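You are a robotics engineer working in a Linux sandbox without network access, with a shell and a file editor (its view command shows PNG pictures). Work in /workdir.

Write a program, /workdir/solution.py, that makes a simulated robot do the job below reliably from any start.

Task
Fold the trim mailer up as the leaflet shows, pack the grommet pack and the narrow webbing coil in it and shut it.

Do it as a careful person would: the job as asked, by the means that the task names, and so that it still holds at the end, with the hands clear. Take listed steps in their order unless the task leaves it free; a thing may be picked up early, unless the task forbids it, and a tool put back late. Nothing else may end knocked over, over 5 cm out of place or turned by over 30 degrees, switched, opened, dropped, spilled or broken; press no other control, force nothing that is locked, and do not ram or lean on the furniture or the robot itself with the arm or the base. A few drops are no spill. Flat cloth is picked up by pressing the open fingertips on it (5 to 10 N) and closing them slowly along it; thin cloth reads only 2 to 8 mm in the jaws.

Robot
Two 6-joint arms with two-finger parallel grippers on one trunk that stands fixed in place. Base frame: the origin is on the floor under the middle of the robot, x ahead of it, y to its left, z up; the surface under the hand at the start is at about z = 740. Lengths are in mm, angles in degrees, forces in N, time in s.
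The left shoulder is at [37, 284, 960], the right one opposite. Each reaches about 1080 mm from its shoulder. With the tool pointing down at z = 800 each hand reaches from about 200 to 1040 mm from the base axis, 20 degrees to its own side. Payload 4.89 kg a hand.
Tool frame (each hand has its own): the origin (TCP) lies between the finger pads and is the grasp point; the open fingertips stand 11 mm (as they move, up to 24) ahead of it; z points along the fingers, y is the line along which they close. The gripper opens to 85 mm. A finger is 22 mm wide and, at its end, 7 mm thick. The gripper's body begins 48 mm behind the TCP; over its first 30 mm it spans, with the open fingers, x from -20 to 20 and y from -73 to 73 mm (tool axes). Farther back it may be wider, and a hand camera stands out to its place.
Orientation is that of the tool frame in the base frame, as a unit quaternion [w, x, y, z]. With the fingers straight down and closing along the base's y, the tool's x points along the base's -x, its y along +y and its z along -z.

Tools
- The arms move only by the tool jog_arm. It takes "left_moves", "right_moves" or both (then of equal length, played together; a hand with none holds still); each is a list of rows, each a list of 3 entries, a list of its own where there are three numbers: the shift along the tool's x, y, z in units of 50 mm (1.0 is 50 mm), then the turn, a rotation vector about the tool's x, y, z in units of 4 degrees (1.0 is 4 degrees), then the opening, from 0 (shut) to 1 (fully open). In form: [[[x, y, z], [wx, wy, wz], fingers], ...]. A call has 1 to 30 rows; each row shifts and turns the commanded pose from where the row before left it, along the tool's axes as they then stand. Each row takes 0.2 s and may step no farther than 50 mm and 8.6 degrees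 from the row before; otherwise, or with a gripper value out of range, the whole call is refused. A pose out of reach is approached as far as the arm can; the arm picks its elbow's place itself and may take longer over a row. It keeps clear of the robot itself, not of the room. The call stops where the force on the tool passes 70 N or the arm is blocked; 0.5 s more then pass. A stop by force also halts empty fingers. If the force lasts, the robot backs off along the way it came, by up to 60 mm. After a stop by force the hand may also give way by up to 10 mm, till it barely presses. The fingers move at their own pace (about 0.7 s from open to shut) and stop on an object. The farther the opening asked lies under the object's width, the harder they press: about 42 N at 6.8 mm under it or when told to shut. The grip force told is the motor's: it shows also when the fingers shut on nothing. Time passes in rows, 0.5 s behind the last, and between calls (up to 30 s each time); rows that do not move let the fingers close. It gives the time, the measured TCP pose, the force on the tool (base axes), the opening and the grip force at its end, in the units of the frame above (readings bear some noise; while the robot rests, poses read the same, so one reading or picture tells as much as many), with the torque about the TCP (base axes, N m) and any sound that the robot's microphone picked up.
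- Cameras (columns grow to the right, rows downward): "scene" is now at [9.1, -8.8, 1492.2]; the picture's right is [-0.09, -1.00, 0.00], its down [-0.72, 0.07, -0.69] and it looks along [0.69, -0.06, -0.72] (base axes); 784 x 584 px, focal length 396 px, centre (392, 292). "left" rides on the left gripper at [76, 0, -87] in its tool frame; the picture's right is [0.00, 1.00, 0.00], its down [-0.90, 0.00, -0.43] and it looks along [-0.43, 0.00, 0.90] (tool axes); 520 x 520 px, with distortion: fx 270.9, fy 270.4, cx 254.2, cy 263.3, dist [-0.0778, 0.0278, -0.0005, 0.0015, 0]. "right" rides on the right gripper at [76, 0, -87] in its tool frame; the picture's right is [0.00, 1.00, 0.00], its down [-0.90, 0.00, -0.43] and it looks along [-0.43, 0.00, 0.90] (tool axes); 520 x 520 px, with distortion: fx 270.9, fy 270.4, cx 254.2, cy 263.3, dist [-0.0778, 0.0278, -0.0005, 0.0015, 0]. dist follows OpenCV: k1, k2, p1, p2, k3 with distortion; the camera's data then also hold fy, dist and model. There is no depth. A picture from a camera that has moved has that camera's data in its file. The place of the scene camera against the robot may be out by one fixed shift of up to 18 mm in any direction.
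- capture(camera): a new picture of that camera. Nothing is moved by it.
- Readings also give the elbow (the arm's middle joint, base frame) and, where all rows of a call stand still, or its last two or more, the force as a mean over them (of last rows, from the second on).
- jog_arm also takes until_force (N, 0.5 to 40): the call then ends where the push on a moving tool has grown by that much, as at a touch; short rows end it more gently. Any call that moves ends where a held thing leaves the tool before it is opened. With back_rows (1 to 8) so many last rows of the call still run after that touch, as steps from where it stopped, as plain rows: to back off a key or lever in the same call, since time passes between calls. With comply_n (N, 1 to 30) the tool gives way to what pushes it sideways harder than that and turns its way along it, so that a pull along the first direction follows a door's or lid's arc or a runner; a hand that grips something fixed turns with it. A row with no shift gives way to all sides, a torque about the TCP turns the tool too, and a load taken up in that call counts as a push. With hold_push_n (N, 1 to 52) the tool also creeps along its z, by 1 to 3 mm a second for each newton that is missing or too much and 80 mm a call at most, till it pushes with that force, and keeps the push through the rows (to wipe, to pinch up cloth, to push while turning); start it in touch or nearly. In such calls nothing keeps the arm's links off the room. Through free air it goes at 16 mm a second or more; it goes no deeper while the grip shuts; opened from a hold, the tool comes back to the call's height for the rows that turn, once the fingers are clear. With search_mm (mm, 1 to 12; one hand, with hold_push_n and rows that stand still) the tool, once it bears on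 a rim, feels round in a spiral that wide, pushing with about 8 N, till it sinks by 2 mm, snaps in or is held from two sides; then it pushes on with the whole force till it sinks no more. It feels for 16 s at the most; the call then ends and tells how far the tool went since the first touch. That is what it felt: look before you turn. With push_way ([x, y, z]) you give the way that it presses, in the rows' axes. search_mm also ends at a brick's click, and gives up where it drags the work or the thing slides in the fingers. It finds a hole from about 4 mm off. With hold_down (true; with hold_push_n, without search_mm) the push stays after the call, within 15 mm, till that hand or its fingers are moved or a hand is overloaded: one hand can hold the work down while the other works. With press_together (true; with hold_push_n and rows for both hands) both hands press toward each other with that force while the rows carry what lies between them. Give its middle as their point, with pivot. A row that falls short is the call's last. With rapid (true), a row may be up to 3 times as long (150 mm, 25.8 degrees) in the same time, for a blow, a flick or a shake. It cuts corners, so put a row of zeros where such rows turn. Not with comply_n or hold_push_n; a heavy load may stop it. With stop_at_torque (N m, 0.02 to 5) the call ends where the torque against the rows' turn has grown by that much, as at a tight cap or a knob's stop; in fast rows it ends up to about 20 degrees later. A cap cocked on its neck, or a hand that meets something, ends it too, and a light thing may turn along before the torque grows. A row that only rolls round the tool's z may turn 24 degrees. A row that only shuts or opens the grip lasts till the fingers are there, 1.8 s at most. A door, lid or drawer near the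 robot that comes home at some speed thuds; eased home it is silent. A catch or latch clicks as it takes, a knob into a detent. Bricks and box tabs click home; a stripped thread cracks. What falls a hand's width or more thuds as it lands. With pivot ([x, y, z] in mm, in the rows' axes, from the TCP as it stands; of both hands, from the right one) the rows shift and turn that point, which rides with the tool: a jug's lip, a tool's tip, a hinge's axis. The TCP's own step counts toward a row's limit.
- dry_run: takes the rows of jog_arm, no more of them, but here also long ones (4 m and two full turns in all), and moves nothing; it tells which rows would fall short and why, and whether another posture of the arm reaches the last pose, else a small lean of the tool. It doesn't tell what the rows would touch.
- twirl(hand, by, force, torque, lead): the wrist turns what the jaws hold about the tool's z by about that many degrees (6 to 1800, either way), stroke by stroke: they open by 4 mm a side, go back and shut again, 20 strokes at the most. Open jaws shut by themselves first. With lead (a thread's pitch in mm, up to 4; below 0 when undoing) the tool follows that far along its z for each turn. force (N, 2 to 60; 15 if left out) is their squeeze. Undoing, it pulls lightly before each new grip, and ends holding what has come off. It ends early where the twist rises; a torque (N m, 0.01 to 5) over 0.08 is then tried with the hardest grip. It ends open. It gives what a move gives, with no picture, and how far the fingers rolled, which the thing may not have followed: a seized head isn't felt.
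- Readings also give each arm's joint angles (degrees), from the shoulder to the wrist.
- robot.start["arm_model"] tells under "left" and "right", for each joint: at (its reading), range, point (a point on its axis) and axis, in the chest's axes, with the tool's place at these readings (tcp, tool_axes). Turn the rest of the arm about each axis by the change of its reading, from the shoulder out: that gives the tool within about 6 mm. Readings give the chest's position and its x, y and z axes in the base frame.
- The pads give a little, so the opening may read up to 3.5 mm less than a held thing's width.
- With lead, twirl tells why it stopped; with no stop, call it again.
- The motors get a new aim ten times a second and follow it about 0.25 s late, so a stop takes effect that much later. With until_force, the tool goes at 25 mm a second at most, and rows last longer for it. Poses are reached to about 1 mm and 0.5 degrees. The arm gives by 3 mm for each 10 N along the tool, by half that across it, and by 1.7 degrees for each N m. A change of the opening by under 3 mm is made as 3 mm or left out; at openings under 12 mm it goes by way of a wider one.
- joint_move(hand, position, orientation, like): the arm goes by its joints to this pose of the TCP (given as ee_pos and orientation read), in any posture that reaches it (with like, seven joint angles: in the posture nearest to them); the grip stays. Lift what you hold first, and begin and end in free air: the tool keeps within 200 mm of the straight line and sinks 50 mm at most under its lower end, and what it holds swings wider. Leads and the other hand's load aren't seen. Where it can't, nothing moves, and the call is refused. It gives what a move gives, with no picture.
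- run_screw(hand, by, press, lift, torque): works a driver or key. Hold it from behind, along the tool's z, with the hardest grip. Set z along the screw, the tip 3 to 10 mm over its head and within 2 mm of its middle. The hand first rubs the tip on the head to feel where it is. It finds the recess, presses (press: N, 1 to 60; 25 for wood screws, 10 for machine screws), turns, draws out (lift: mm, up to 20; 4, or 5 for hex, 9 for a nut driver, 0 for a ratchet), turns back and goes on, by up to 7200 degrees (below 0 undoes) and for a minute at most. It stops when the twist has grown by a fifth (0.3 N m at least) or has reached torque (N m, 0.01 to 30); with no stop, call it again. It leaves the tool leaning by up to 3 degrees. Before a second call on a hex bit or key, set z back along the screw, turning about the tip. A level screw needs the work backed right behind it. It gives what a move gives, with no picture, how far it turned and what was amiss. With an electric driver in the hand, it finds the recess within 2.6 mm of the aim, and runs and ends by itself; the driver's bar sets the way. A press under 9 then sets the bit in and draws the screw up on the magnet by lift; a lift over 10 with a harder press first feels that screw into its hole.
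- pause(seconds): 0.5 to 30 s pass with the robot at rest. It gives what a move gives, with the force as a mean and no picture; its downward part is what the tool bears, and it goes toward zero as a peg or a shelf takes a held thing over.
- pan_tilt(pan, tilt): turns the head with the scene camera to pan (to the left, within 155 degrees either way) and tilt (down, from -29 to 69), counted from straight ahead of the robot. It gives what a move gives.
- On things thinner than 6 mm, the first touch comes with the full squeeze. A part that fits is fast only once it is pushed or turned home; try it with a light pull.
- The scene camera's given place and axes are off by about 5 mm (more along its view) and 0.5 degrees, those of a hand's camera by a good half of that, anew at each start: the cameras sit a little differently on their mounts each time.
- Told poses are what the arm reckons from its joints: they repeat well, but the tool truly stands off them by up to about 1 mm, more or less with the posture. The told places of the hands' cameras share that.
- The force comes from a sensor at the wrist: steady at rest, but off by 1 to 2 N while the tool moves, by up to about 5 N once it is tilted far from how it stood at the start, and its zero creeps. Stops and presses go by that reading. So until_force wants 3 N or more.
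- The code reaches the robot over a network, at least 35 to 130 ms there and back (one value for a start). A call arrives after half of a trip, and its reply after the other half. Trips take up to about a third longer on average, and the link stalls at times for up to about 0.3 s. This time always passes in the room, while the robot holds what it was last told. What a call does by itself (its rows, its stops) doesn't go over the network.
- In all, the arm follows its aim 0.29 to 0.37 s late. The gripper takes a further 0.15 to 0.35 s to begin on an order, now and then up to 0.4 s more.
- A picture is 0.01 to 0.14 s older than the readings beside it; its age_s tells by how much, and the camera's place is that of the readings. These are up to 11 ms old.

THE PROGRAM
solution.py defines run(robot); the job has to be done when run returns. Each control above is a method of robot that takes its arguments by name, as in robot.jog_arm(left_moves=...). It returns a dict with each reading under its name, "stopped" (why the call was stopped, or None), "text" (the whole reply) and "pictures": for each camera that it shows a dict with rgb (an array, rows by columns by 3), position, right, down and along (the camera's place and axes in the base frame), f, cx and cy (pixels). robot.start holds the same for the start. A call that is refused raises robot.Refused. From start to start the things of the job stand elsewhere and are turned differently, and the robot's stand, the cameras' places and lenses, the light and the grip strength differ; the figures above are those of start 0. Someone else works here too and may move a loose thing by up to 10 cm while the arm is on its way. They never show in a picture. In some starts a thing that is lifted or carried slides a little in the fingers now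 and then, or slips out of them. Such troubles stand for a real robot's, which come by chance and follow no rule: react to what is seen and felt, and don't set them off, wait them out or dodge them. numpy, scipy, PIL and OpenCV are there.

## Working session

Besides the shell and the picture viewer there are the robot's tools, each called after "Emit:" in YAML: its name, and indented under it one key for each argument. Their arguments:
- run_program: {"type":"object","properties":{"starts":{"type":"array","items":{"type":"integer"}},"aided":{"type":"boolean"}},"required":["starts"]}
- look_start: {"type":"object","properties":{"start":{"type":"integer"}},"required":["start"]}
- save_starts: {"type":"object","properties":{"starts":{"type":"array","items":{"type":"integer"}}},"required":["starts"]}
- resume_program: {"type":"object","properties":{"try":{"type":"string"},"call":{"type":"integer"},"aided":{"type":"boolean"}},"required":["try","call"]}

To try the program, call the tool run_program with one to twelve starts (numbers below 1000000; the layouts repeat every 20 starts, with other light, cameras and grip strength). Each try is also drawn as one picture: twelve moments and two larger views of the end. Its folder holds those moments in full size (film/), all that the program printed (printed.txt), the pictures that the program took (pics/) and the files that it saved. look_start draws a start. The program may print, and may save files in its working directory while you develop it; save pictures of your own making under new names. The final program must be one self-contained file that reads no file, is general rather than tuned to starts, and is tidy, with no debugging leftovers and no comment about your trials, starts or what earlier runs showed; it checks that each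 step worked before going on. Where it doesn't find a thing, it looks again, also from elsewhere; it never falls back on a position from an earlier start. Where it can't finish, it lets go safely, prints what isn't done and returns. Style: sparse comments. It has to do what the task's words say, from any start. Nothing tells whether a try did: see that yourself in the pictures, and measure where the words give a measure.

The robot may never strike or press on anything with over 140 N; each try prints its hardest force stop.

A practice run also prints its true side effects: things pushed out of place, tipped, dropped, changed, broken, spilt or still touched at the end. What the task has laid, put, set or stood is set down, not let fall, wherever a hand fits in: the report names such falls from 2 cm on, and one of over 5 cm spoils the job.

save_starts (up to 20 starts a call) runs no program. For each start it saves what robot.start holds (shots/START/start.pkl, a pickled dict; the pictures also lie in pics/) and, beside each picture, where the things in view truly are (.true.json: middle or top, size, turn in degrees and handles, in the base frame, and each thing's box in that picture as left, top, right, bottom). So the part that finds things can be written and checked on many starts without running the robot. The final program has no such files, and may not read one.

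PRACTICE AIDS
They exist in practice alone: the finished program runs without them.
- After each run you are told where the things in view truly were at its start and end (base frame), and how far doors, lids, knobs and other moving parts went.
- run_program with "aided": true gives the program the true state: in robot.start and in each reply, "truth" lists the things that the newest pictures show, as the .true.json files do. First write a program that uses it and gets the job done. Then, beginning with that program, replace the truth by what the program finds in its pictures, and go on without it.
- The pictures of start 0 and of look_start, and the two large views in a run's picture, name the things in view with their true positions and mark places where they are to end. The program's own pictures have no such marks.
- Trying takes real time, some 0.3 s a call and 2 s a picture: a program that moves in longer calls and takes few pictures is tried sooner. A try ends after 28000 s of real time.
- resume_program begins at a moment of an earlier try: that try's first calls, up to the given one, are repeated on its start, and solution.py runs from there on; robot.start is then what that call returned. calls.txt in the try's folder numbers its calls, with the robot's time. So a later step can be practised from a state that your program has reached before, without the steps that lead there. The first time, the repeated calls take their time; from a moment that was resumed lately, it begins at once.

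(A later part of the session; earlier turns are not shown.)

```bash
cd /workdir && ls && wc -l src/*.py dev/*.py && cat src/a_geom.py src/b_sight.py
```

```text
__pycache__
all.png
dev
pics
runs
shots
solution.py
src
start0
z.png
z2.png
   169 src/a_geom.py
   264 src/b_sight.py
   127 src/c_rig.py
   194 src/d_job.py
   244 src/e_fold.py
   128 src/f_pack.py
    87 src/g_shut.py
    46 src/h_run.py
    14 dev/e1.py
    76 dev/lib0.py
   141 dev/model.py
    18 dev/p1.py
    10 dev/p2.py
    17 dev/plot.py
     8 dev/sh.py
     7 dev/t1.py
    20 dev/t10.py
     7 dev/t11.py
    11 dev/t12.py
    25 dev/t13.py
    33 dev/t14.py
    19 dev/t15.py
    26 dev/t16.py
    19 dev/t17.py
     8 dev/t18.py
    20 dev/t2.py
     4 dev/t3.py
    10 dev/t4.py
     9 dev/t5.py
    21 dev/t6.py
    26 dev/t7.py
    10 dev/t8.py
    31 dev/t9.py
    51 dev/tail.py
    21 dev/v.py
    16 dev/vis0.py
  1937 total
"""Folds a roll-end mailer from its flat blank, packs two articles in it and shuts it."""
from collections import Counter, namedtuple

import cv2
import numpy as np
from scipy.optimize import least_squares
from scipy.spatial.transform import Rotation

LEFT, RIGHT = -1, 1
SIDES = {LEFT: 'left', RIGHT: 'right'}
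UP = np.array([0., 0., 1.])
OPEN = 85.
CARD = 2.8
BENCH_Z, BENCH_DEPTH = 740., 390.


class Failure(Exception):
    pass


def vec(*a):
    return np.array(a, float)


def unit(a):
    a = np.asarray(a, float)
    return a / np.linalg.norm(a)


def sind(a):
    return np.sin(np.radians(a))


def cosd(a):
    return np.cos(np.radians(a))


def wrap(a, period=360.):
    return (a + period / 2) % period - period / 2


def sweep(start, end, step):
    return np.linspace(start, end, int(abs(end - start) / step - 1e-6) + 2)[1:]


def spin(axis, angle):
    return Rotation.from_rotvec(unit(axis) * np.radians(angle)).as_matrix()


def turn_between(a, b):
    return Rotation.from_matrix(a.T @ b).as_rotvec()


def heading(angle):
    return vec(cosd(angle), sind(angle), 0)


def attitude(lean=(1, 0), tilt=0., camera=(0, -1)):
    """Tool axes, the wrist leaning by tilt toward lean and the camera on the side named."""
    upright = np.column_stack([unit([*camera, 0]), np.cross(-UP, unit([*camera, 0])), -UP])
    return spin(np.cross(UP, [*lean, 0]), tilt) @ upright


def leaning(side, tilt, toward=0., roll=None):
    """The wrist leaning out to one side, swung toward the back by toward; the camera in front."""
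    roll = toward if roll is None else roll
    return attitude((side * cosd(toward), sind(toward)), tilt, (side * sind(roll), -cosd(roll)))


def tip_reach(gap):
    """How far the fingertips stand ahead of the TCP."""
    return np.sqrt(57.5 ** 2 - (gap / 2 - 5.7) ** 2) - 33.


class Pose(namedtuple('Pose', 'tcp rot gap')):
    def shifted(self, shift):
        return self._replace(tcp=self.tcp + shift)

    def tip(self, finger=0):
        return self.tcp + self.rot @ [0, finger * self.gap / 2, tip_reach(self.gap)]


class Frame:
    """A place on the bench. For the mailer: u to the right, v toward the lid, z up from the bench."""

    def __init__(self, origin, yaw):
        self.origin, self.yaw = np.array(origin, float), wrap(yaw)
        self.axes = spin(UP, yaw)

    def point(self, p):
        return self.origin + np.asarray(p, float) @ self.axes.T

    def local(self, p):
        return (np.asarray(p, float) - self.origin) @ self.axes

    def pose(self, tip, rot, gap=0., finger=0):
        """The pose that puts the point between the fingertips, or the tip of one pad, at tip."""
        rot = self.axes @ rot
        return Pose(self.point(tip) - rot @ [0, finger * gap / 2, tip_reach(gap)], rot, gap)


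# The die cut: each panel's parent, a point and the way of its crease, and its outline.
WALL_V, LID_V, TUCK_V = 56.4, 114., 223.8
OUTER_U, TOP_U, INNER_U, END_U, EAR_U, WING_U = 93.4, 151.3, 158.1, 212., 89.9, 81.9
RIM_Z = 60.7


def mirrored(half):
    return half + [(-u, v) for u, v in half[::-1]]


def die_cut():
    panels = {
        'base': (None, None, None, mirrored([(OUTER_U, -WALL_V), (OUTER_U, WALL_V)])),
        'front': ('base', (0, -WALL_V), (-1, 0), mirrored(
            [(EAR_U, -WALL_V), (EAR_U, -113), (10.5, -113), (9, -107.5), (4.5, -103.5)])),
        'back': ('base', (0, WALL_V), (1, 0), mirrored([(EAR_U, WALL_V), (EAR_U, LID_V)])),
        'lid': ('back', (0, LID_V), (1, 0), mirrored([(WING_U, LID_V), (WING_U, TUCK_V)])),
        'tuck': ('lid', (0, TUCK_V), (1, 0), mirrored(
            [(76.5, TUCK_V), (76.5, 254), (74, 264), (66, 272), (56, 275)])),
    }
    ear = [(EAR_U, 59), (137, 59), (141, 63), (141, 95.5), (116, 109), (EAR_U, 111)]
    for s in (LEFT, RIGHT):
        def add(name, parent, u, outline):
            panels[name, s] = (parent, (s * u, 0), (0, -s), [(s * a, b) for a, b in outline])
        add('front ear', 'front', EAR_U, [(u, -v) for u, v in ear])
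        add('back ear', 'back', EAR_U, ear)
        add('outer', 'base', OUTER_U, [(OUTER_U, -57), (TOP_U, -57), (TOP_U, 57), (OUTER_U, 57)])
        add('top', ('outer', s), TOP_U, [(TOP_U, -53), (INNER_U, -53), (INNER_U, 53), (TOP_U, 53)])
        add('inner', ('top', s), INNER_U, [
            (INNER_U, -53), (END_U, -49.8), (END_U, -40), (215, -38), (215, -21), (END_U, -19),
            (END_U, 19), (215, 21), (215, 38), (END_U, 40), (END_U, 49.8), (INNER_U, 53)])
        add('wing', 'lid', WING_U, [(WING_U, 116.5), (89, 118), (97, 123), (107, 133), (118, 147),
                                    (129.5, 164), (129.5, 200), (WING_U, 216.5)])
    return panels


PANELS = die_cut()


def fold(angles):
    """For each panel the turn and shift that take its flat place to its folded one."""
    placed = {}
    for name, (parent, point, way, _) in PANELS.items():
        if parent is None:
            placed[name] = np.eye(3), vec(0, 0, CARD / 2)
            continue
        rot, shift = placed[parent]
        bend, point = spin([*way, 0], angles.get(name, 0.)), vec(*point, 0)
        placed[name] = rot @ bend, shift + rot @ (point - bend @ point)
    return placed


def outlines(angles):
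    return {name: np.pad(PANELS[name][3], ((0, 0), (0, 1))) @ rot.T + shift
            for name, (rot, shift) in fold(angles).items()}


def spot_on(panel, spot, angles):
    """Where a point of the flat blank lies once folded, and how its panel is turned."""
    rot, shift = fold(angles)[panel]
    return rot @ vec(*spot, 0) + shift, rot


def standoff(rot, normal, finger=0):
    """How far from a face the tip of one pad, or of both when shut, is as the finger touches it."""
    corners = [(x * a, y * b, z) for x, y, z in ((11, 7, 0), (7.5, 12.5, -7), (11, 7, -10))
               for a in (1, -1) for b in ((0, finger) if finger else (1, -1))]
    return -(corners @ rot.T @ normal).min()


# ---------------------------------------------------------------- pictures

class View:
    """One picture. mount corrects the camera's told place: a shift and a turn in its own axes."""

    def __init__(self, name, shot, mount):
        self.name, self.mount = name, mount
        self.rgb = np.asarray(shot['rgb'])[..., :3].astype(np.float32)
        self.place = np.array(shot['position'], float)
        self.axes = Rotation.from_matrix(np.column_stack(
            [shot['right'], shot['down'], shot['along']])).as_matrix()
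        self.focal = vec(shot['f'], shot.get('fy') or shot['f'])
        self.centre = vec(shot['cx'], shot['cy'])
        self.dist = np.zeros(5) if shot.get('dist') is None else np.array(shot['dist'], float)
        self.warmth = self.rgb[..., 0] - self.rgb[..., 2]
        smooth = cv2.GaussianBlur(self.rgb, (0, 0), .7)
        self.hue, self.sat, val = cv2.split(cv2.cvtColor(smooth / 255, cv2.COLOR_RGB2HSV))
        self.dark = val < .2
        self.bench = (self.hue > 170) & (self.hue < 250) & (self.sat > .05) & ~self.dark
        self.blue = self.bench & (self.warmth < np.percentile(np.r_[self.warmth[self.bench], -1], 30) * .45)
        self.warm = (self.hue > 8) & (self.hue < 80) & (self.sat > .15) & (smooth[..., 0] - smooth[..., 2] > 25)

    def eye(self):
        return self.place + self.axes @ self.mount[:3]

    def project(self, points):
        axes = self.axes @ Rotation.from_rotvec(np.radians(self.mount[3:])).as_matrix()
        seen = (np.asarray(points, float) - self.eye()) @ axes
        depth = np.maximum(seen[..., 2], 20.)
        x, y = np.clip(seen[..., 0] / depth, -3, 3), np.clip(seen[..., 1] / depth, -3, 3)
        k1, k2, p1, p2, k3 = self.dist
        r = x * x + y * y
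        gain = 1 + r * (k1 + r * (k2 + r * k3))
        bent = np.stack([x * gain + 2 * p1 * x * y + p2 * (r + 2 * x * x),
                         y * gain + 2 * p2 * x * y + p1 * (r + 2 * y * y)], -1)
        return self.centre + self.focal * bent

    def inside(self, pixels, margin=0):
        size = vec(*self.warmth.shape[::-1])
        return ((pixels >= margin) & (pixels <= size - 1 - margin)).all(-1)

    def sample(self, image, pixels):
        where = pixels.astype(np.float32).reshape(len(pixels), -1, 2)
        return cv2.remap(image.astype(np.float32), where, None, cv2.INTER_LINEAR).reshape(pixels.shape[:-1])

    def chart(self, image, xs, ys, z):
        """The image laid onto a level plane; rows run along x, columns along y."""
        grid = np.stack(np.broadcast_arrays(xs[:, None], ys[None, :], z), -1)
        return self.sample(image, self.project(grid))

    def paint(self, solids):
        mask = np.zeros(self.warmth.shape, np.uint8)
        for top, bottom in solids:
            a, b = (np.round(self.project(face) * 8).astype(np.int32) for face in (top, bottom))
            sides = np.stack([a, np.roll(a, 1, 0), np.roll(b, 1, 0), b], 1)
            for face in [a, b, *sides]:
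                cv2.fillPoly(mask, [face], 1, shift=3)
        return mask


def densify(outline, step):
    """Points along a closed outline, with the way it runs at each, clear of its corners."""
    points, ways = [], []
    for a, b in zip(np.array(outline, float), np.roll(np.array(outline, float), -1, 0)):
        n = int(np.linalg.norm(b - a) / step)
        points += [a + (b - a) * (k + .5) / n for k in range(n)]
        ways += [unit(b - a)] * n
    return np.pad(points, ((0, 0), (0, 1))), np.pad(ways, ((0, 0), (0, 1)))


RIMS = {name: densify(panel[3], 5.) for name, panel in PANELS.items()}
RIM_PANEL = [name for name, (points, _) in RIMS.items() for _ in points]


def card_rims(frame, angles):
    """Points on the middle of every card edge, with the edge's way and the panel's normal."""
    points, ways, normals = [], [], []
    for name, (rot, shift) in fold(angles).items():
        points.append(RIMS[name][0] @ rot.T + shift)
        ways.append(RIMS[name][1] @ rot.T)
        normals.append(np.tile(rot[:, 2], (len(points[-1]), 1)))
    return frame.point(np.vstack(points)), np.vstack(ways) @ frame.axes.T, np.vstack(normals) @ frame.axes.T


def card_solids(frame, angles):
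    placed = fold(angles)
    return [tuple(frame.point(outline + s * CARD / 2 * placed[name][0][:, 2]) for s in (1, -1))
            for name, outline in outlines(angles).items()]


def find_edges(view, pixels, outward, reach):
    """Along each outward line, where the warm card gives way to the blue bench."""
    steps = np.arange(-reach - 3, reach + 3.01, .5)
    line = pixels[:, None] + outward[:, None] * steps[None, :, None]
    warmth = view.sample(view.warmth, line)
    bench, card = view.sample(view.bench, line), view.sample(view.warm, line)
    drop = (warmth[:, 4:-8] - warmth[:, 8:-4]) * (bench[:, 12:] > .5) * (card[:, :-12] > .5)
    best = np.argmax(drop * (1 - .3 * np.abs(steps[6:-6]) / reach), 1)
    rows = np.arange(len(pixels))
    window = warmth[rows[:, None], best[:, None] + np.arange(13)]
    high, low = window[:, :2].mean(1), window[:, -2:].mean(1)
    share = np.clip((window - low[:, None]) / np.maximum(high - low, 1)[:, None], 0, 1)
    return steps[best] - .25 + share.sum(1) / 2, (drop[rows, best] > 15) & (high - low > 30)


def match_outline(view, frame, angles, reach):
    """Pairs the model's outline against the bench with the one in the picture."""
    points, ways, normals = card_rims(frame, angles)
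    middle = view.project(points)
    along = view.project(points + ways) - middle
    across = along[:, ::-1] * [1, -1] / np.maximum(np.linalg.norm(along, axis=1), 1e-6)[:, None]
    model = view.paint(card_solids(frame, angles))
    thick = ((view.project(points + normals * CARD / 2) - middle) * across).sum(1)
    clear = np.abs(thick)[:, None] + 2.
    covered = [view.sample(model, middle + s * across * clear) > .5 for s in (1, -1)]
    side = np.where(covered[0], -1, 1)
    face, outward = np.where(thick * side > 0, CARD / 2, -CARD / 2), across * side[:, None]
    pixels = view.project(points + normals * face[:, None])
    keep = np.flatnonzero((covered[0] != covered[1]) & view.inside(pixels, 5)
                          & (view.sample(model, pixels + 4 * outward) < .5))
    if not len(keep):
        return keep, face[keep], outward[keep], pixels[keep]
    offset, found = find_edges(view, pixels[keep], outward[keep], reach)
    keep = keep[found]
    return keep, face[keep], outward[keep], pixels[keep] + outward[keep] * offset[found, None]


def fit_card(views, frame, angles, loose=(), calibrate=(), reaches=(10, 5, 3)):
    """Fits the mailer's place, the loose creases and the named cameras' mounts to the pictures.

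    Returns the frame, the angles and, for each panel, how many edge points agree.
    """
    mounts = list({view.name: view.mount for view in views if view.name in calibrate}.values())
    start = np.concatenate([frame.origin[:2], [frame.yaw], [angles.get(n, 0.) for n in loose], *mounts])
    spread = np.concatenate([[30, 30, 10], [20] * len(loose), [3, 3, 6, .4, .4, .4] * len(mounts)])
    prior = np.where(np.arange(len(start)) < 3 + len(loose), start, 0.)

    def state(x):
        for k, mount in enumerate(mounts):
            mount[:] = x[3 + len(loose) + 6 * k:][:6]
        return Frame([x[0], x[1], frame.origin[2]], x[2]), {**angles, **dict(zip(loose, x[3:]))}

    def misses(x, matches):
        points, _, normals = card_rims(*state(x))
        return np.concatenate([
            ((view.project(points[keep] + normals[keep] * face[:, None]) - found) * outward).sum(1)
            for view, (keep, face, outward, found) in zip(views, matches)])

    x = start
    for reach in reaches:
        matches = [match_outline(view, *state(x), reach) for view in views]
        x = least_squares(lambda y: np.r_[misses(y, matches), (y - prior) / spread], x, loss='soft_l1',
                          f_scale=reach / 6, x_scale=spread, max_nfev=12).x
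    good = np.concatenate([match[0] for match in matches])[np.abs(misses(x, matches)) < 1.3]
    return (*state(x), Counter(RIM_PANEL[k] for k in good))


def shadow(points, eye, z):
    """Where points appear on the level plane z, seen from the eye."""
    rays = points - eye
    return (eye + rays * (z - eye[2]) / np.minimum(rays[:, 2:], -15))[:, :2]


def misfit(views, frame, angles, bench):
    """The bench area, in cm2 a view, that belies the model: bare within its silhouette, or card just outside it."""
    cell, z, total = 2., frame.origin[2], 0.
    xs, ys = bench.origin[0] + np.arange(10, BENCH_DEPTH, cell), np.arange(-400, 400, cell)
    for view in views:
        shape = np.zeros((len(xs), len(ys)), np.uint8)
        for face in (face for solid in card_solids(frame, angles) for face in solid):
            corners = (shadow(face, view.eye(), z) - (xs[0], ys[0])) / cell
            cv2.fillPoly(shape, [np.int32(corners[:, ::-1] * 8)], 1, shift=3)
        band = cv2.dilate(shape, np.ones((25, 25))) > cv2.dilate(shape, np.ones((5, 5)))
        total += view.chart(view.blue, xs, ys, z)[cv2.erode(shape, np.ones((5, 5))) > 0].sum()
        total += view.chart(view.warm, xs, ys, z)[band].sum()
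    return float(total) * cell ** 2 / 100 / len(views)


def search_card(view, frame, angles, turns=range(0, 360, 4)):
    """The rough place of the mailer anywhere on the bench, and how well it matches there."""
    cell, half, z, eye = 4., 100, frame.origin[2], view.eye()
    xs, ys = np.arange(100, 1450, cell), np.arange(-850, 850, cell)
    votes = view.chart(view.warm, xs, ys, z) - view.chart(view.bench, xs, ys, z)
    best = (-np.inf,)
    for turn in turns:
        shape = np.zeros((2 * half + 1,) * 2, np.uint8)
        for outline in outlines(angles).values():
            corners = shadow(Frame(frame.origin, frame.yaw + turn).point(outline), eye, z) - frame.origin[:2]
            cv2.fillPoly(shape, [np.round(corners[:, ::-1] / cell + half).astype(np.int32)], 1)
        ring = cv2.dilate(shape, np.ones((13, 13), np.uint8)) - shape
        pattern = (shape / shape.sum() - ring / ring.sum()).astype(np.float32)
        _, score, _, (col, row) = cv2.minMaxLoc(cv2.matchTemplate(votes, pattern, cv2.TM_CCORR))
        best = max(best, (score / 2, xs[row + half], ys[col + half], frame.yaw + turn))
    return Frame([best[1], best[2], z], best[3]), best[0]


Article = namedtuple('Article', 'name width length height slot')
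ARTICLES = (Article('grommet pack', 52., 80., 17., RIGHT), Article('webbing coil', 56., 56., 16., LEFT))


def footprint(article):
    if article.length > article.width:
        return vec(*mirrored([(article.width / 2, -article.length / 2), (article.width / 2, article.length / 2)]))
    return np.array([heading(angle)[:2] for angle in range(0, 360, 15)]) * article.width / 2


def match_article(view, thing, mailer, article, z, near):
    """Lays the article's silhouette over a thing on the bench; returns its place if that fits."""
    top, eye, window = z + article.height, view.eye(), np.arange(-100., 101.)
    thing, bench, ground = (view.chart(mask, near[0] + window, near[1] + window, top)
                            for mask in (thing, view.bench, view.bench | mailer))
    sink, best = article.height / (eye[2] - z), (-np.inf,)
    for yaw in range(0, 180 if article.length > article.width else 1, 2):
        outline = footprint(article) @ spin(UP, yaw)[:2, :2].T
        corners = np.vstack([outline, outline + sink * (eye[:2] - near - outline)])
        shape = np.zeros((141, 141), np.float32)
        cv2.fillConvexPoly(shape, cv2.convexHull(np.int32((corners[:, ::-1] + 70) * 8)), 1., shift=3)
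        _, score, _, place = cv2.minMaxLoc(cv2.matchTemplate(thing - bench, shape, cv2.TM_CCORR))
        if score > best[0]:
            best = score, yaw, place, shape
    _, yaw, (col, row), shape = best
    inner, outer = cv2.erode(shape, np.ones((5, 5))) > 0, cv2.dilate(shape, np.ones((21, 21))) > 0
    outer &= cv2.dilate(shape, np.ones((7, 7))) == 0
    thing, bench, ground = (chart[row:row + 141, col:col + 141] for chart in (thing, bench, ground))
    if thing[inner].mean() > .5 and bench[inner].mean() < .1 and thing[outer].mean() < .2 and ground[outer].mean() > .6:
        return Frame([near[0] + row - 30, near[1] + col - 30, z], yaw)
    return None


def find_article(view, article, frame, angles):
    """The place of an article lying flat on the bench beside the mailer, with u across its width."""
    mailer = cv2.dilate(view.paint(card_solids(frame, angles)), np.ones((5, 5), np.uint8)) > 0
    orange = (view.hue < 39) & (view.sat > .4)
    thing, z = view.warm & ~mailer & (orange if article.length == article.width else ~orange), frame.origin[2]
    xs, ys = np.arange(480., 1140., 3), np.arange(-660., 660., 3)
    seen, bench = (view.chart(mask, xs, ys, z + article.height) for mask in (thing, view.bench))
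    seen = cv2.blur(seen, (17, 17)) * np.minimum(cv2.blur(bench, (51, 51)), .5)
    for _ in range(4):
        _, share, _, (col, row) = cv2.minMaxLoc(seen)
        if share > .08 and (place := match_article(view, thing, mailer, article, z, vec(xs[row], ys[col]))):
            return place
        cv2.circle(seen, (col, row), 18, 0, -1)
    return None


def find_bench_edge(view, blank):
    """The near edge of the bench top, as a frame on it with v pointing inward."""
    xs, ys, z = np.arange(380., 760.), np.arange(-400., 401., 6.), blank.origin[2]
    blue = view.chart(view.blue, xs, ys, z)
    hidden = cv2.dilate(view.paint(card_solids(blank, {})) | view.dark, np.ones((9, 9), np.uint8))
    other = (1 - blue) * view.chart(1 - hidden, xs, ys, z)
    before, after = cv2.blur(other, (1, 21))[:-22], cv2.blur(blue, (1, 21))[22:]
    rows = np.argmax(before + after, 0)
    sure = (before + after).max(0) > 1.8
    x, y = xs[rows[sure] + 11], ys[sure]
    if len(x) < 15:
        return None
    near = np.percentile(x, 30)
    line = least_squares(lambda p: p[0] + p[1] * y - x, [near, 0.], loss='cauchy', f_scale=2.)
    if (np.abs(line.fun) < 4).sum() < 15:
        return None
    return Frame([line.x[0], 0, z], -90 - np.degrees(np.arctan(line.x[1])))
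```

```bash
cd /workdir && cat src/c_rig.py src/d_job.py
```

```text
# ---------------------------------------------------------------- the robot

DOWN = np.diag([-1., 1., -1.])


def split_turn(rot):
    """The tool's lean off the vertical, and its roll away from camera-toward-the-robot."""
    axis = np.cross(-UP, rot[:, 2])
    lean = axis / max(np.linalg.norm(axis), 1e-9) * np.arccos(np.clip(-rot[2, 2], -1, 1))
    level = Rotation.from_rotvec(-lean).as_matrix() @ rot
    return np.r_[lean, np.arctan2(-level[1, 0], -level[0, 0])]


def join_turn(turn):
    return Rotation.from_rotvec(turn[:3]).as_matrix() @ spin(UP, np.degrees(turn[3])) @ DOWN


def glide(start, goal, step):
    """Poses along a straight line; the wrist never rolls round by the far side."""
    a, b = split_turn(start.rot), split_turn(goal.rot)
    count = int(max(np.linalg.norm(goal.tcp - start.tcp) / step - 1e-6, 0)) + 1
    while True:
        poses = [Pose(start.tcp + (goal.tcp - start.tcp) * t, join_turn(a + (b - a) * t), goal.gap)
                 for t in np.linspace(0, 1, count + 1)]
        if all(np.linalg.norm(turn_between(p.rot, q.rot)) < np.radians(8.4) for p, q in zip(poses, poses[1:])):
            return poses[1:]
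        count += 1


class Rig:
    def __init__(self, robot):
        self.robot, self.reading = robot, robot.start
        self.mounts = {name: np.zeros(6) for name in ('scene', 'left', 'right')}
        self.aim = {side: self.pose(side) for side in SIDES}
        self.zero = {side: np.zeros(3) for side in SIDES}
        self.clicks = 0

    def read(self, side, what):
        return np.array(self.reading[f'{SIDES[side]}_{what}'], float)

    def pose(self, side):
        rot = Rotation.from_quat(np.roll(self.read(side, 'orientation'), -1)).as_matrix()
        return Pose(self.read(side, 'ee_pos'), rot, float(np.clip(self.read(side, 'width'), 0, OPEN)))

    def width(self, side):
        return float(self.read(side, 'width'))

    def force(self, side):
        return self.read(side, 'wrist_force') - self.zero[side]

    def tare(self, side):
        self.zero[side] = self.read(side, 'wrist_force')

    def rebase(self, side):
        self.aim[side] = self.pose(side)._replace(gap=self.aim[side].gap)

    def wait(self, seconds):
        while seconds > 0:
            self.reading = self.robot.pause(seconds=float(np.clip(seconds, .5, 30)))
            seconds -= 30

    def look(self, camera):
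        name = SIDES.get(camera, camera)
        return View(name, self.robot.capture(camera=name)['pictures'][name], self.mounts[name])

    def play(self, paths, **options):
        """Runs one row for each pose. Returns why the robot stopped early, if it did."""
        length = max(map(len, paths.values()))
        paths = {side: path + path[-1:] * (length - len(path)) for side, path in paths.items()}
        for first in range(0, length, 30):
            moves = {}
            for side, path in paths.items():
                rows = moves[SIDES[side] + '_moves'] = []
                for pose in path[first:first + 30]:
                    last, self.aim[side] = self.aim[side], pose
                    rows.append([((pose.tcp - last.tcp) @ last.rot / 50).tolist(),
                                 (np.degrees(turn_between(last.rot, pose.rot)) / 4).tolist(),
                                 float(np.clip(pose.gap / OPEN, 0, 1))])
            self.reading = self.robot.jog_arm(**moves, **options)
            self.clicks += self.reading['text'].count('click')
            if self.reading['stopped']:
                for side in paths:
                    self.rebase(side)
                return self.reading['stopped']
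        return None

    def path(self, side, poses, step):
        ends = [self.aim[side], *poses]
        return [pose for a, b in zip(ends, ends[1:]) for pose in glide(a, b, step)]

    def push(self, side, *poses, step=12., **options):
        """A move in touch with the work."""
        return self.play({side: self.path(side, poses, step)}, **options)

    def travel(self, goals, step=48.):
        """A move of one hand or both through free air."""
        stopped = self.play({side: self.path(side, poses, step) for side, poses in goals.items()})
        if stopped and 'left the tool' in stopped:
            stopped = self.play({side: self.path(side, poses, step) for side, poses in goals.items()})
        for side, poses in goals.items():
            self.rebase(side)
            self.tare(side)
            if stopped or np.linalg.norm(self.aim[side].tcp - poses[-1].tcp) > 20:
                raise Failure(f'the {SIDES[side]} hand did not get where it was sent ({stopped})')

    def move(self, side, *poses, step=48.):
        self.travel({side: poses}, step)

    def grip(self, side, gap):
        self.play({side: [self.aim[side]._replace(gap=gap)]})
        return self.width(side)

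    def feel(self, side, shift, step=2., newtons=4.):
        """Moves on until something is touched."""
        return bool(self.push(side, self.aim[side].shifted(shift), step=step, until_force=newtons))

    def bear(self, side, load, slack=3., tries=3):
        """Leans on what the fingers touch with this force, by the arm's own give."""
        for _ in range(tries):
            missing = load + self.force(side)
            if np.linalg.norm(missing) < slack:
                break
            rot = self.aim[side].rot
            self.push(side, self.aim[side].shifted(rot @ (missing @ rot * [.2, .2, .33])), step=4.)
        return -self.force(side) @ unit(load)


# ---------------------------------------------------------------- the job

OVERHANG = 32.
SETTLE = 8.
GRIP_Z = 7.5
BLANK = np.vstack(list(outlines({}).values()))
NOOK = vec(141, 57, 0)

Flap = namedtuple('Flap', 'panel spot outward crease gap')


def rolled(angle):
    """The fingers straight down, the camera turned this far from the front toward the right."""
    return attitude(camera=(sind(angle), -cosd(angle)))


def in_reach(side, point, slack=0.):
    return np.hypot(point[0] - 60, point[1] + side * 420) < 880 + slack


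class Job:
    def __init__(self, robot):
        self.rig = Rig(robot)
        self.box, self.bench, self.holder = Frame([700, 0, BENCH_Z], 0), None, None
        self.angles, self.level, self.places, self.packed = {}, {}, {}, []

    def rest_pose(self, side):
        return Frame([430, 0, BENCH_Z], -90).pose((side * 450, 0, 270), rolled(0), OPEN)

    def mark_articles(self, view):
        for article in ARTICLES:
            self.places[article] = find_article(view, article, self.box, self.angles) or self.places.get(article)

    def misfit(self, views):
        return misfit(views, self.box, self.angles, self.bench)

    def find_blank(self):
        rig = self.rig
        rig.travel({side: [self.rest_pose(side)] for side in SIDES})
        for pan, tilt in ((0, 46), (12, 50), (-12, 42)):
            rig.reading = rig.robot.pan_tilt(pan=pan, tilt=tilt)
            view = rig.look('scene')
            frame, score = search_card(view, self.box, {})
            if score > .6:
                self.box = fit_card([view], frame, {}, reaches=(6, 4, 3))[0]
                self.mark_articles(view)
                return view
        raise Failure('the blank was not found')

    def view_blank(self, roll, height):
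        middle = self.box.point((0, 30, 0))
        over = Frame([min(middle[0], 740), np.clip(middle[1], -120, 120), middle[2]], -90)
        self.rig.travel({side: [over.pose((side * 140, 0, height), attitude(
            (side, 0), 12, (side * sind(roll), -cosd(roll))))] for side in SIDES})
        return [self.rig.look(side) for side in SIDES]

    def survey_blank(self, calibrate=False):
        """Looks at the flat blank from above; its known outline can also true up the hand cameras."""
        for roll, height in ((-15, 190), (-15, 230), (20, 260)):
            views = self.view_blank(roll, height)
            frame, score = max((search_card(view, self.box, {}) for view in views), key=lambda found: found[1])
            if score > .4:
                self.box = frame
                views += self.view_blank(80, 170) if calibrate else []
                self.box, _, support = fit_card(views, frame, {}, calibrate=SIDES.values() if calibrate else ())
                for view in views:
                    self.bench = self.bench or find_bench_edge(view, self.box)
                self.note('surveyed', None, self.box.origin, round(self.box.yaw, 1), sum(support.values()), round(self.misfit(views), 1))
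                if self.bench and sum(support.values()) > 70 * len(views) and self.misfit(views) < 15:
                    return
            self.find_blank()
        raise Failure('the blank was not seen clearly from above')

    def work_place(self):
        return Frame(self.bench.point((0, 113 - OVERHANG, 0)), self.bench.yaw)

    def blank_way(self, turn):
        """The blank's places as it turns and goes to the front edge, clear of the back of the bench."""
        def home(yaw):
            depths = (BLANK @ spin(UP, yaw - self.bench.yaw).T)[:, 1]
            return vec(0, min(-OVERHANG - depths.min(), BENCH_DEPTH - depths.max(), 135), 0)
        away = self.bench.local(self.box.origin) - home(self.box.yaw)
        count = int(max(abs(turn) / 6, np.linalg.norm(away) / 12, 2)) + 1
        return [Frame(self.bench.point(home(self.box.yaw + turn * t) + away * (1 - t) ** 2), self.box.yaw + turn * t)
                for t in np.linspace(0, 1, count + 1)]

    def plan_shift(self):
        """Picks two opposite nooks of the blank, one for each hand, and the way they can take it."""
        wanted, plans = wrap(self.bench.yaw - self.box.yaw), []
        for signs in ((1, 1, 0), (1, -1, 0), (-1, 1, 0), (-1, -1, 0)):
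            nooks = {side: side * NOOK * signs for side in SIDES}
            slant = wrap(self.box.yaw + 90 + np.degrees(np.arctan2(*nooks[RIGHT][1::-1])))
            turn = np.clip(slant + wanted, -72, 72) - slant
            way = self.blank_way(turn)
            if abs(slant) < 75 and abs(turn) > min(abs(wanted), 15) - 1e-3 and all(
                    in_reach(side, place.point(nooks[side] * 1.15)) for side in SIDES for place in way):
                plans.append((abs(turn) - abs(slant + turn / 2) / 100, nooks, way, turn))
        return max(plans, key=lambda plan: plan[0])[1:] if plans else None

    def touch_down(self, side, pose, *before):
        self.rig.move(side, *before, pose.shifted(6 * UP))
        if not self.rig.feel(side, -14 * UP):
            raise Failure('the fingers touched nothing where they were to press')

    def draw_nearer(self):
        """Slides the blank toward the robot under a fingertip."""
        rig, side = self.rig, RIGHT if self.box.origin[1] < 0 else LEFT
        pose = Frame(self.box.origin, -90).pose((0, 0, CARD), attitude((0, -1), 25))
        rig.move(-side, self.rest_pose(-side))
        self.touch_down(side, pose, pose.shifted(60 * UP))
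        rig.bear(side, -9 * UP, tries=1)
        pull = 110 * unit(self.work_place().origin - self.box.origin)
        rig.push(side, rig.aim[side].shifted(pull), step=10.)
        rig.move(side, rig.aim[side].shifted(40 * UP))
        self.box = Frame(self.box.origin + .6 * pull, self.box.yaw)

    def shift_blank(self, nooks, way, turn):
        """Steers the blank between two fingertips set on the bench beside it."""
        rig = self.rig
        quarter = round(wrap(self.bench.yaw - self.box.yaw - turn / 2) / 90)
        half = vec(11, 7, 0) if quarter % 2 else vec(7, 11, 0)

        def pose(side, place, play, z):
            tip = nooks[side] + np.sign(nooks[side]) * (half + play)
            return place.pose(tip + (z - place.origin[2]) * UP, rolled(90 * quarter))
        z = self.box.origin[2]
        rig.travel({side: [pose(side, way[0], 8, z + height) for height in (70, 7)] for side in SIDES})
        if self.misfit([rig.look(side) for side in SIDES]) > 8:
            return rig.travel({side: [rig.aim[side].shifted(60 * UP)] for side in SIDES})
        for side in SIDES:
            on_bench = self.bench.local(rig.aim[side].tip())[1] > 10
            if side not in self.level and on_bench and rig.feel(side, -14 * UP):
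                self.level[side] = rig.pose(side).tip()[2]
        if not self.level:
            raise Failure('the bench top was not felt')
        self.bench.origin[2] = z = min(self.level.values())
        low = {side: min(self.level.get(side, z), z + 1.5) + .5 for side in SIDES}
        rig.play({side: rig.path(side, [pose(side, way[0], 8, low[side])]
                                 + [pose(side, place, 1.5, low[side]) for place in way], 50.) for side in SIDES})
        rig.travel({side: [pose(side, way[-1], 4, z + height) for height in (2, 40)] for side in SIDES})
        self.box = Frame([*way[-1].origin[:2], z], way[-1].yaw)

    def lined_up(self):
        off = self.work_place().local(self.box.origin)
        return self.level and abs(off[0]) < 20 and abs(off[1]) < 8 and abs(wrap(self.box.yaw - self.bench.yaw)) < 3

    def line_up(self):
        """Brings the blank square to the front edge of the bench, its front wall overhanging."""
        scene, rough = self.find_blank(), self.box
        self.survey_blank(calibrate=True)
        state(self)
        if np.linalg.norm(self.box.origin - rough.origin) < 45:
            scene.mount[:3] += (self.box.origin - rough.origin) @ scene.axes
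            self.mark_articles(scene)
        for _ in range(14):
            if self.clear_way(self.blank_way(wrap(self.bench.yaw - self.box.yaw))):
                self.survey_blank()
            elif self.lined_up():
                return
            else:
                plan = self.plan_shift()
                self.shift_blank(*plan) if plan else self.draw_nearer()
                self.survey_blank(calibrate=self.lined_up())
        raise Failure('the blank could not be lined up')

    def standby(self, side):
        return self.box.pose((side * 240, -40, 150), leaning(side, 15))

    def stand_by(self):
        """Takes the hands that hold nothing to where they see the mailer; returns which they are."""
        free = [side for side in SIDES if side != self.holder]
        goals = {side: [self.standby(side)] for side in free
                 if np.linalg.norm(self.rig.aim[side].tcp - self.standby(side).tcp) > 15}
        if goals:
            self.rig.travel(goals)
        return free

    def locate(self, *loose):
        """Finds the mailer anew, with the true angles of the loose creases."""
        for _ in range(3):
            views = [self.rig.look(side) for side in self.stand_by()]
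            scene = self.rig.look('scene')
            frame, angles, support = fit_card(views, self.box, self.angles, loose)
            self.note('located', None, frame.origin[:2], round(frame.yaw, 1), {k: round(angles[k]) for k in loose},
                      sum(support.values()), [round(misfit([v], frame, angles, self.bench), 1) for v in views + [scene]])
            self.dump(views + [scene], frame, angles)
            if sum(support.values()) > 25 * len(views) and misfit(views, frame, angles, self.bench) < 40:
                self.box, self.angles = frame, angles
                return self.mark_articles(scene)
            self.unpin()
            self.box = search_card(scene, self.box, self.angles, range(-45, 46, 3))[0]
        raise Failure('the mailer was not seen in the shape it should have')
```

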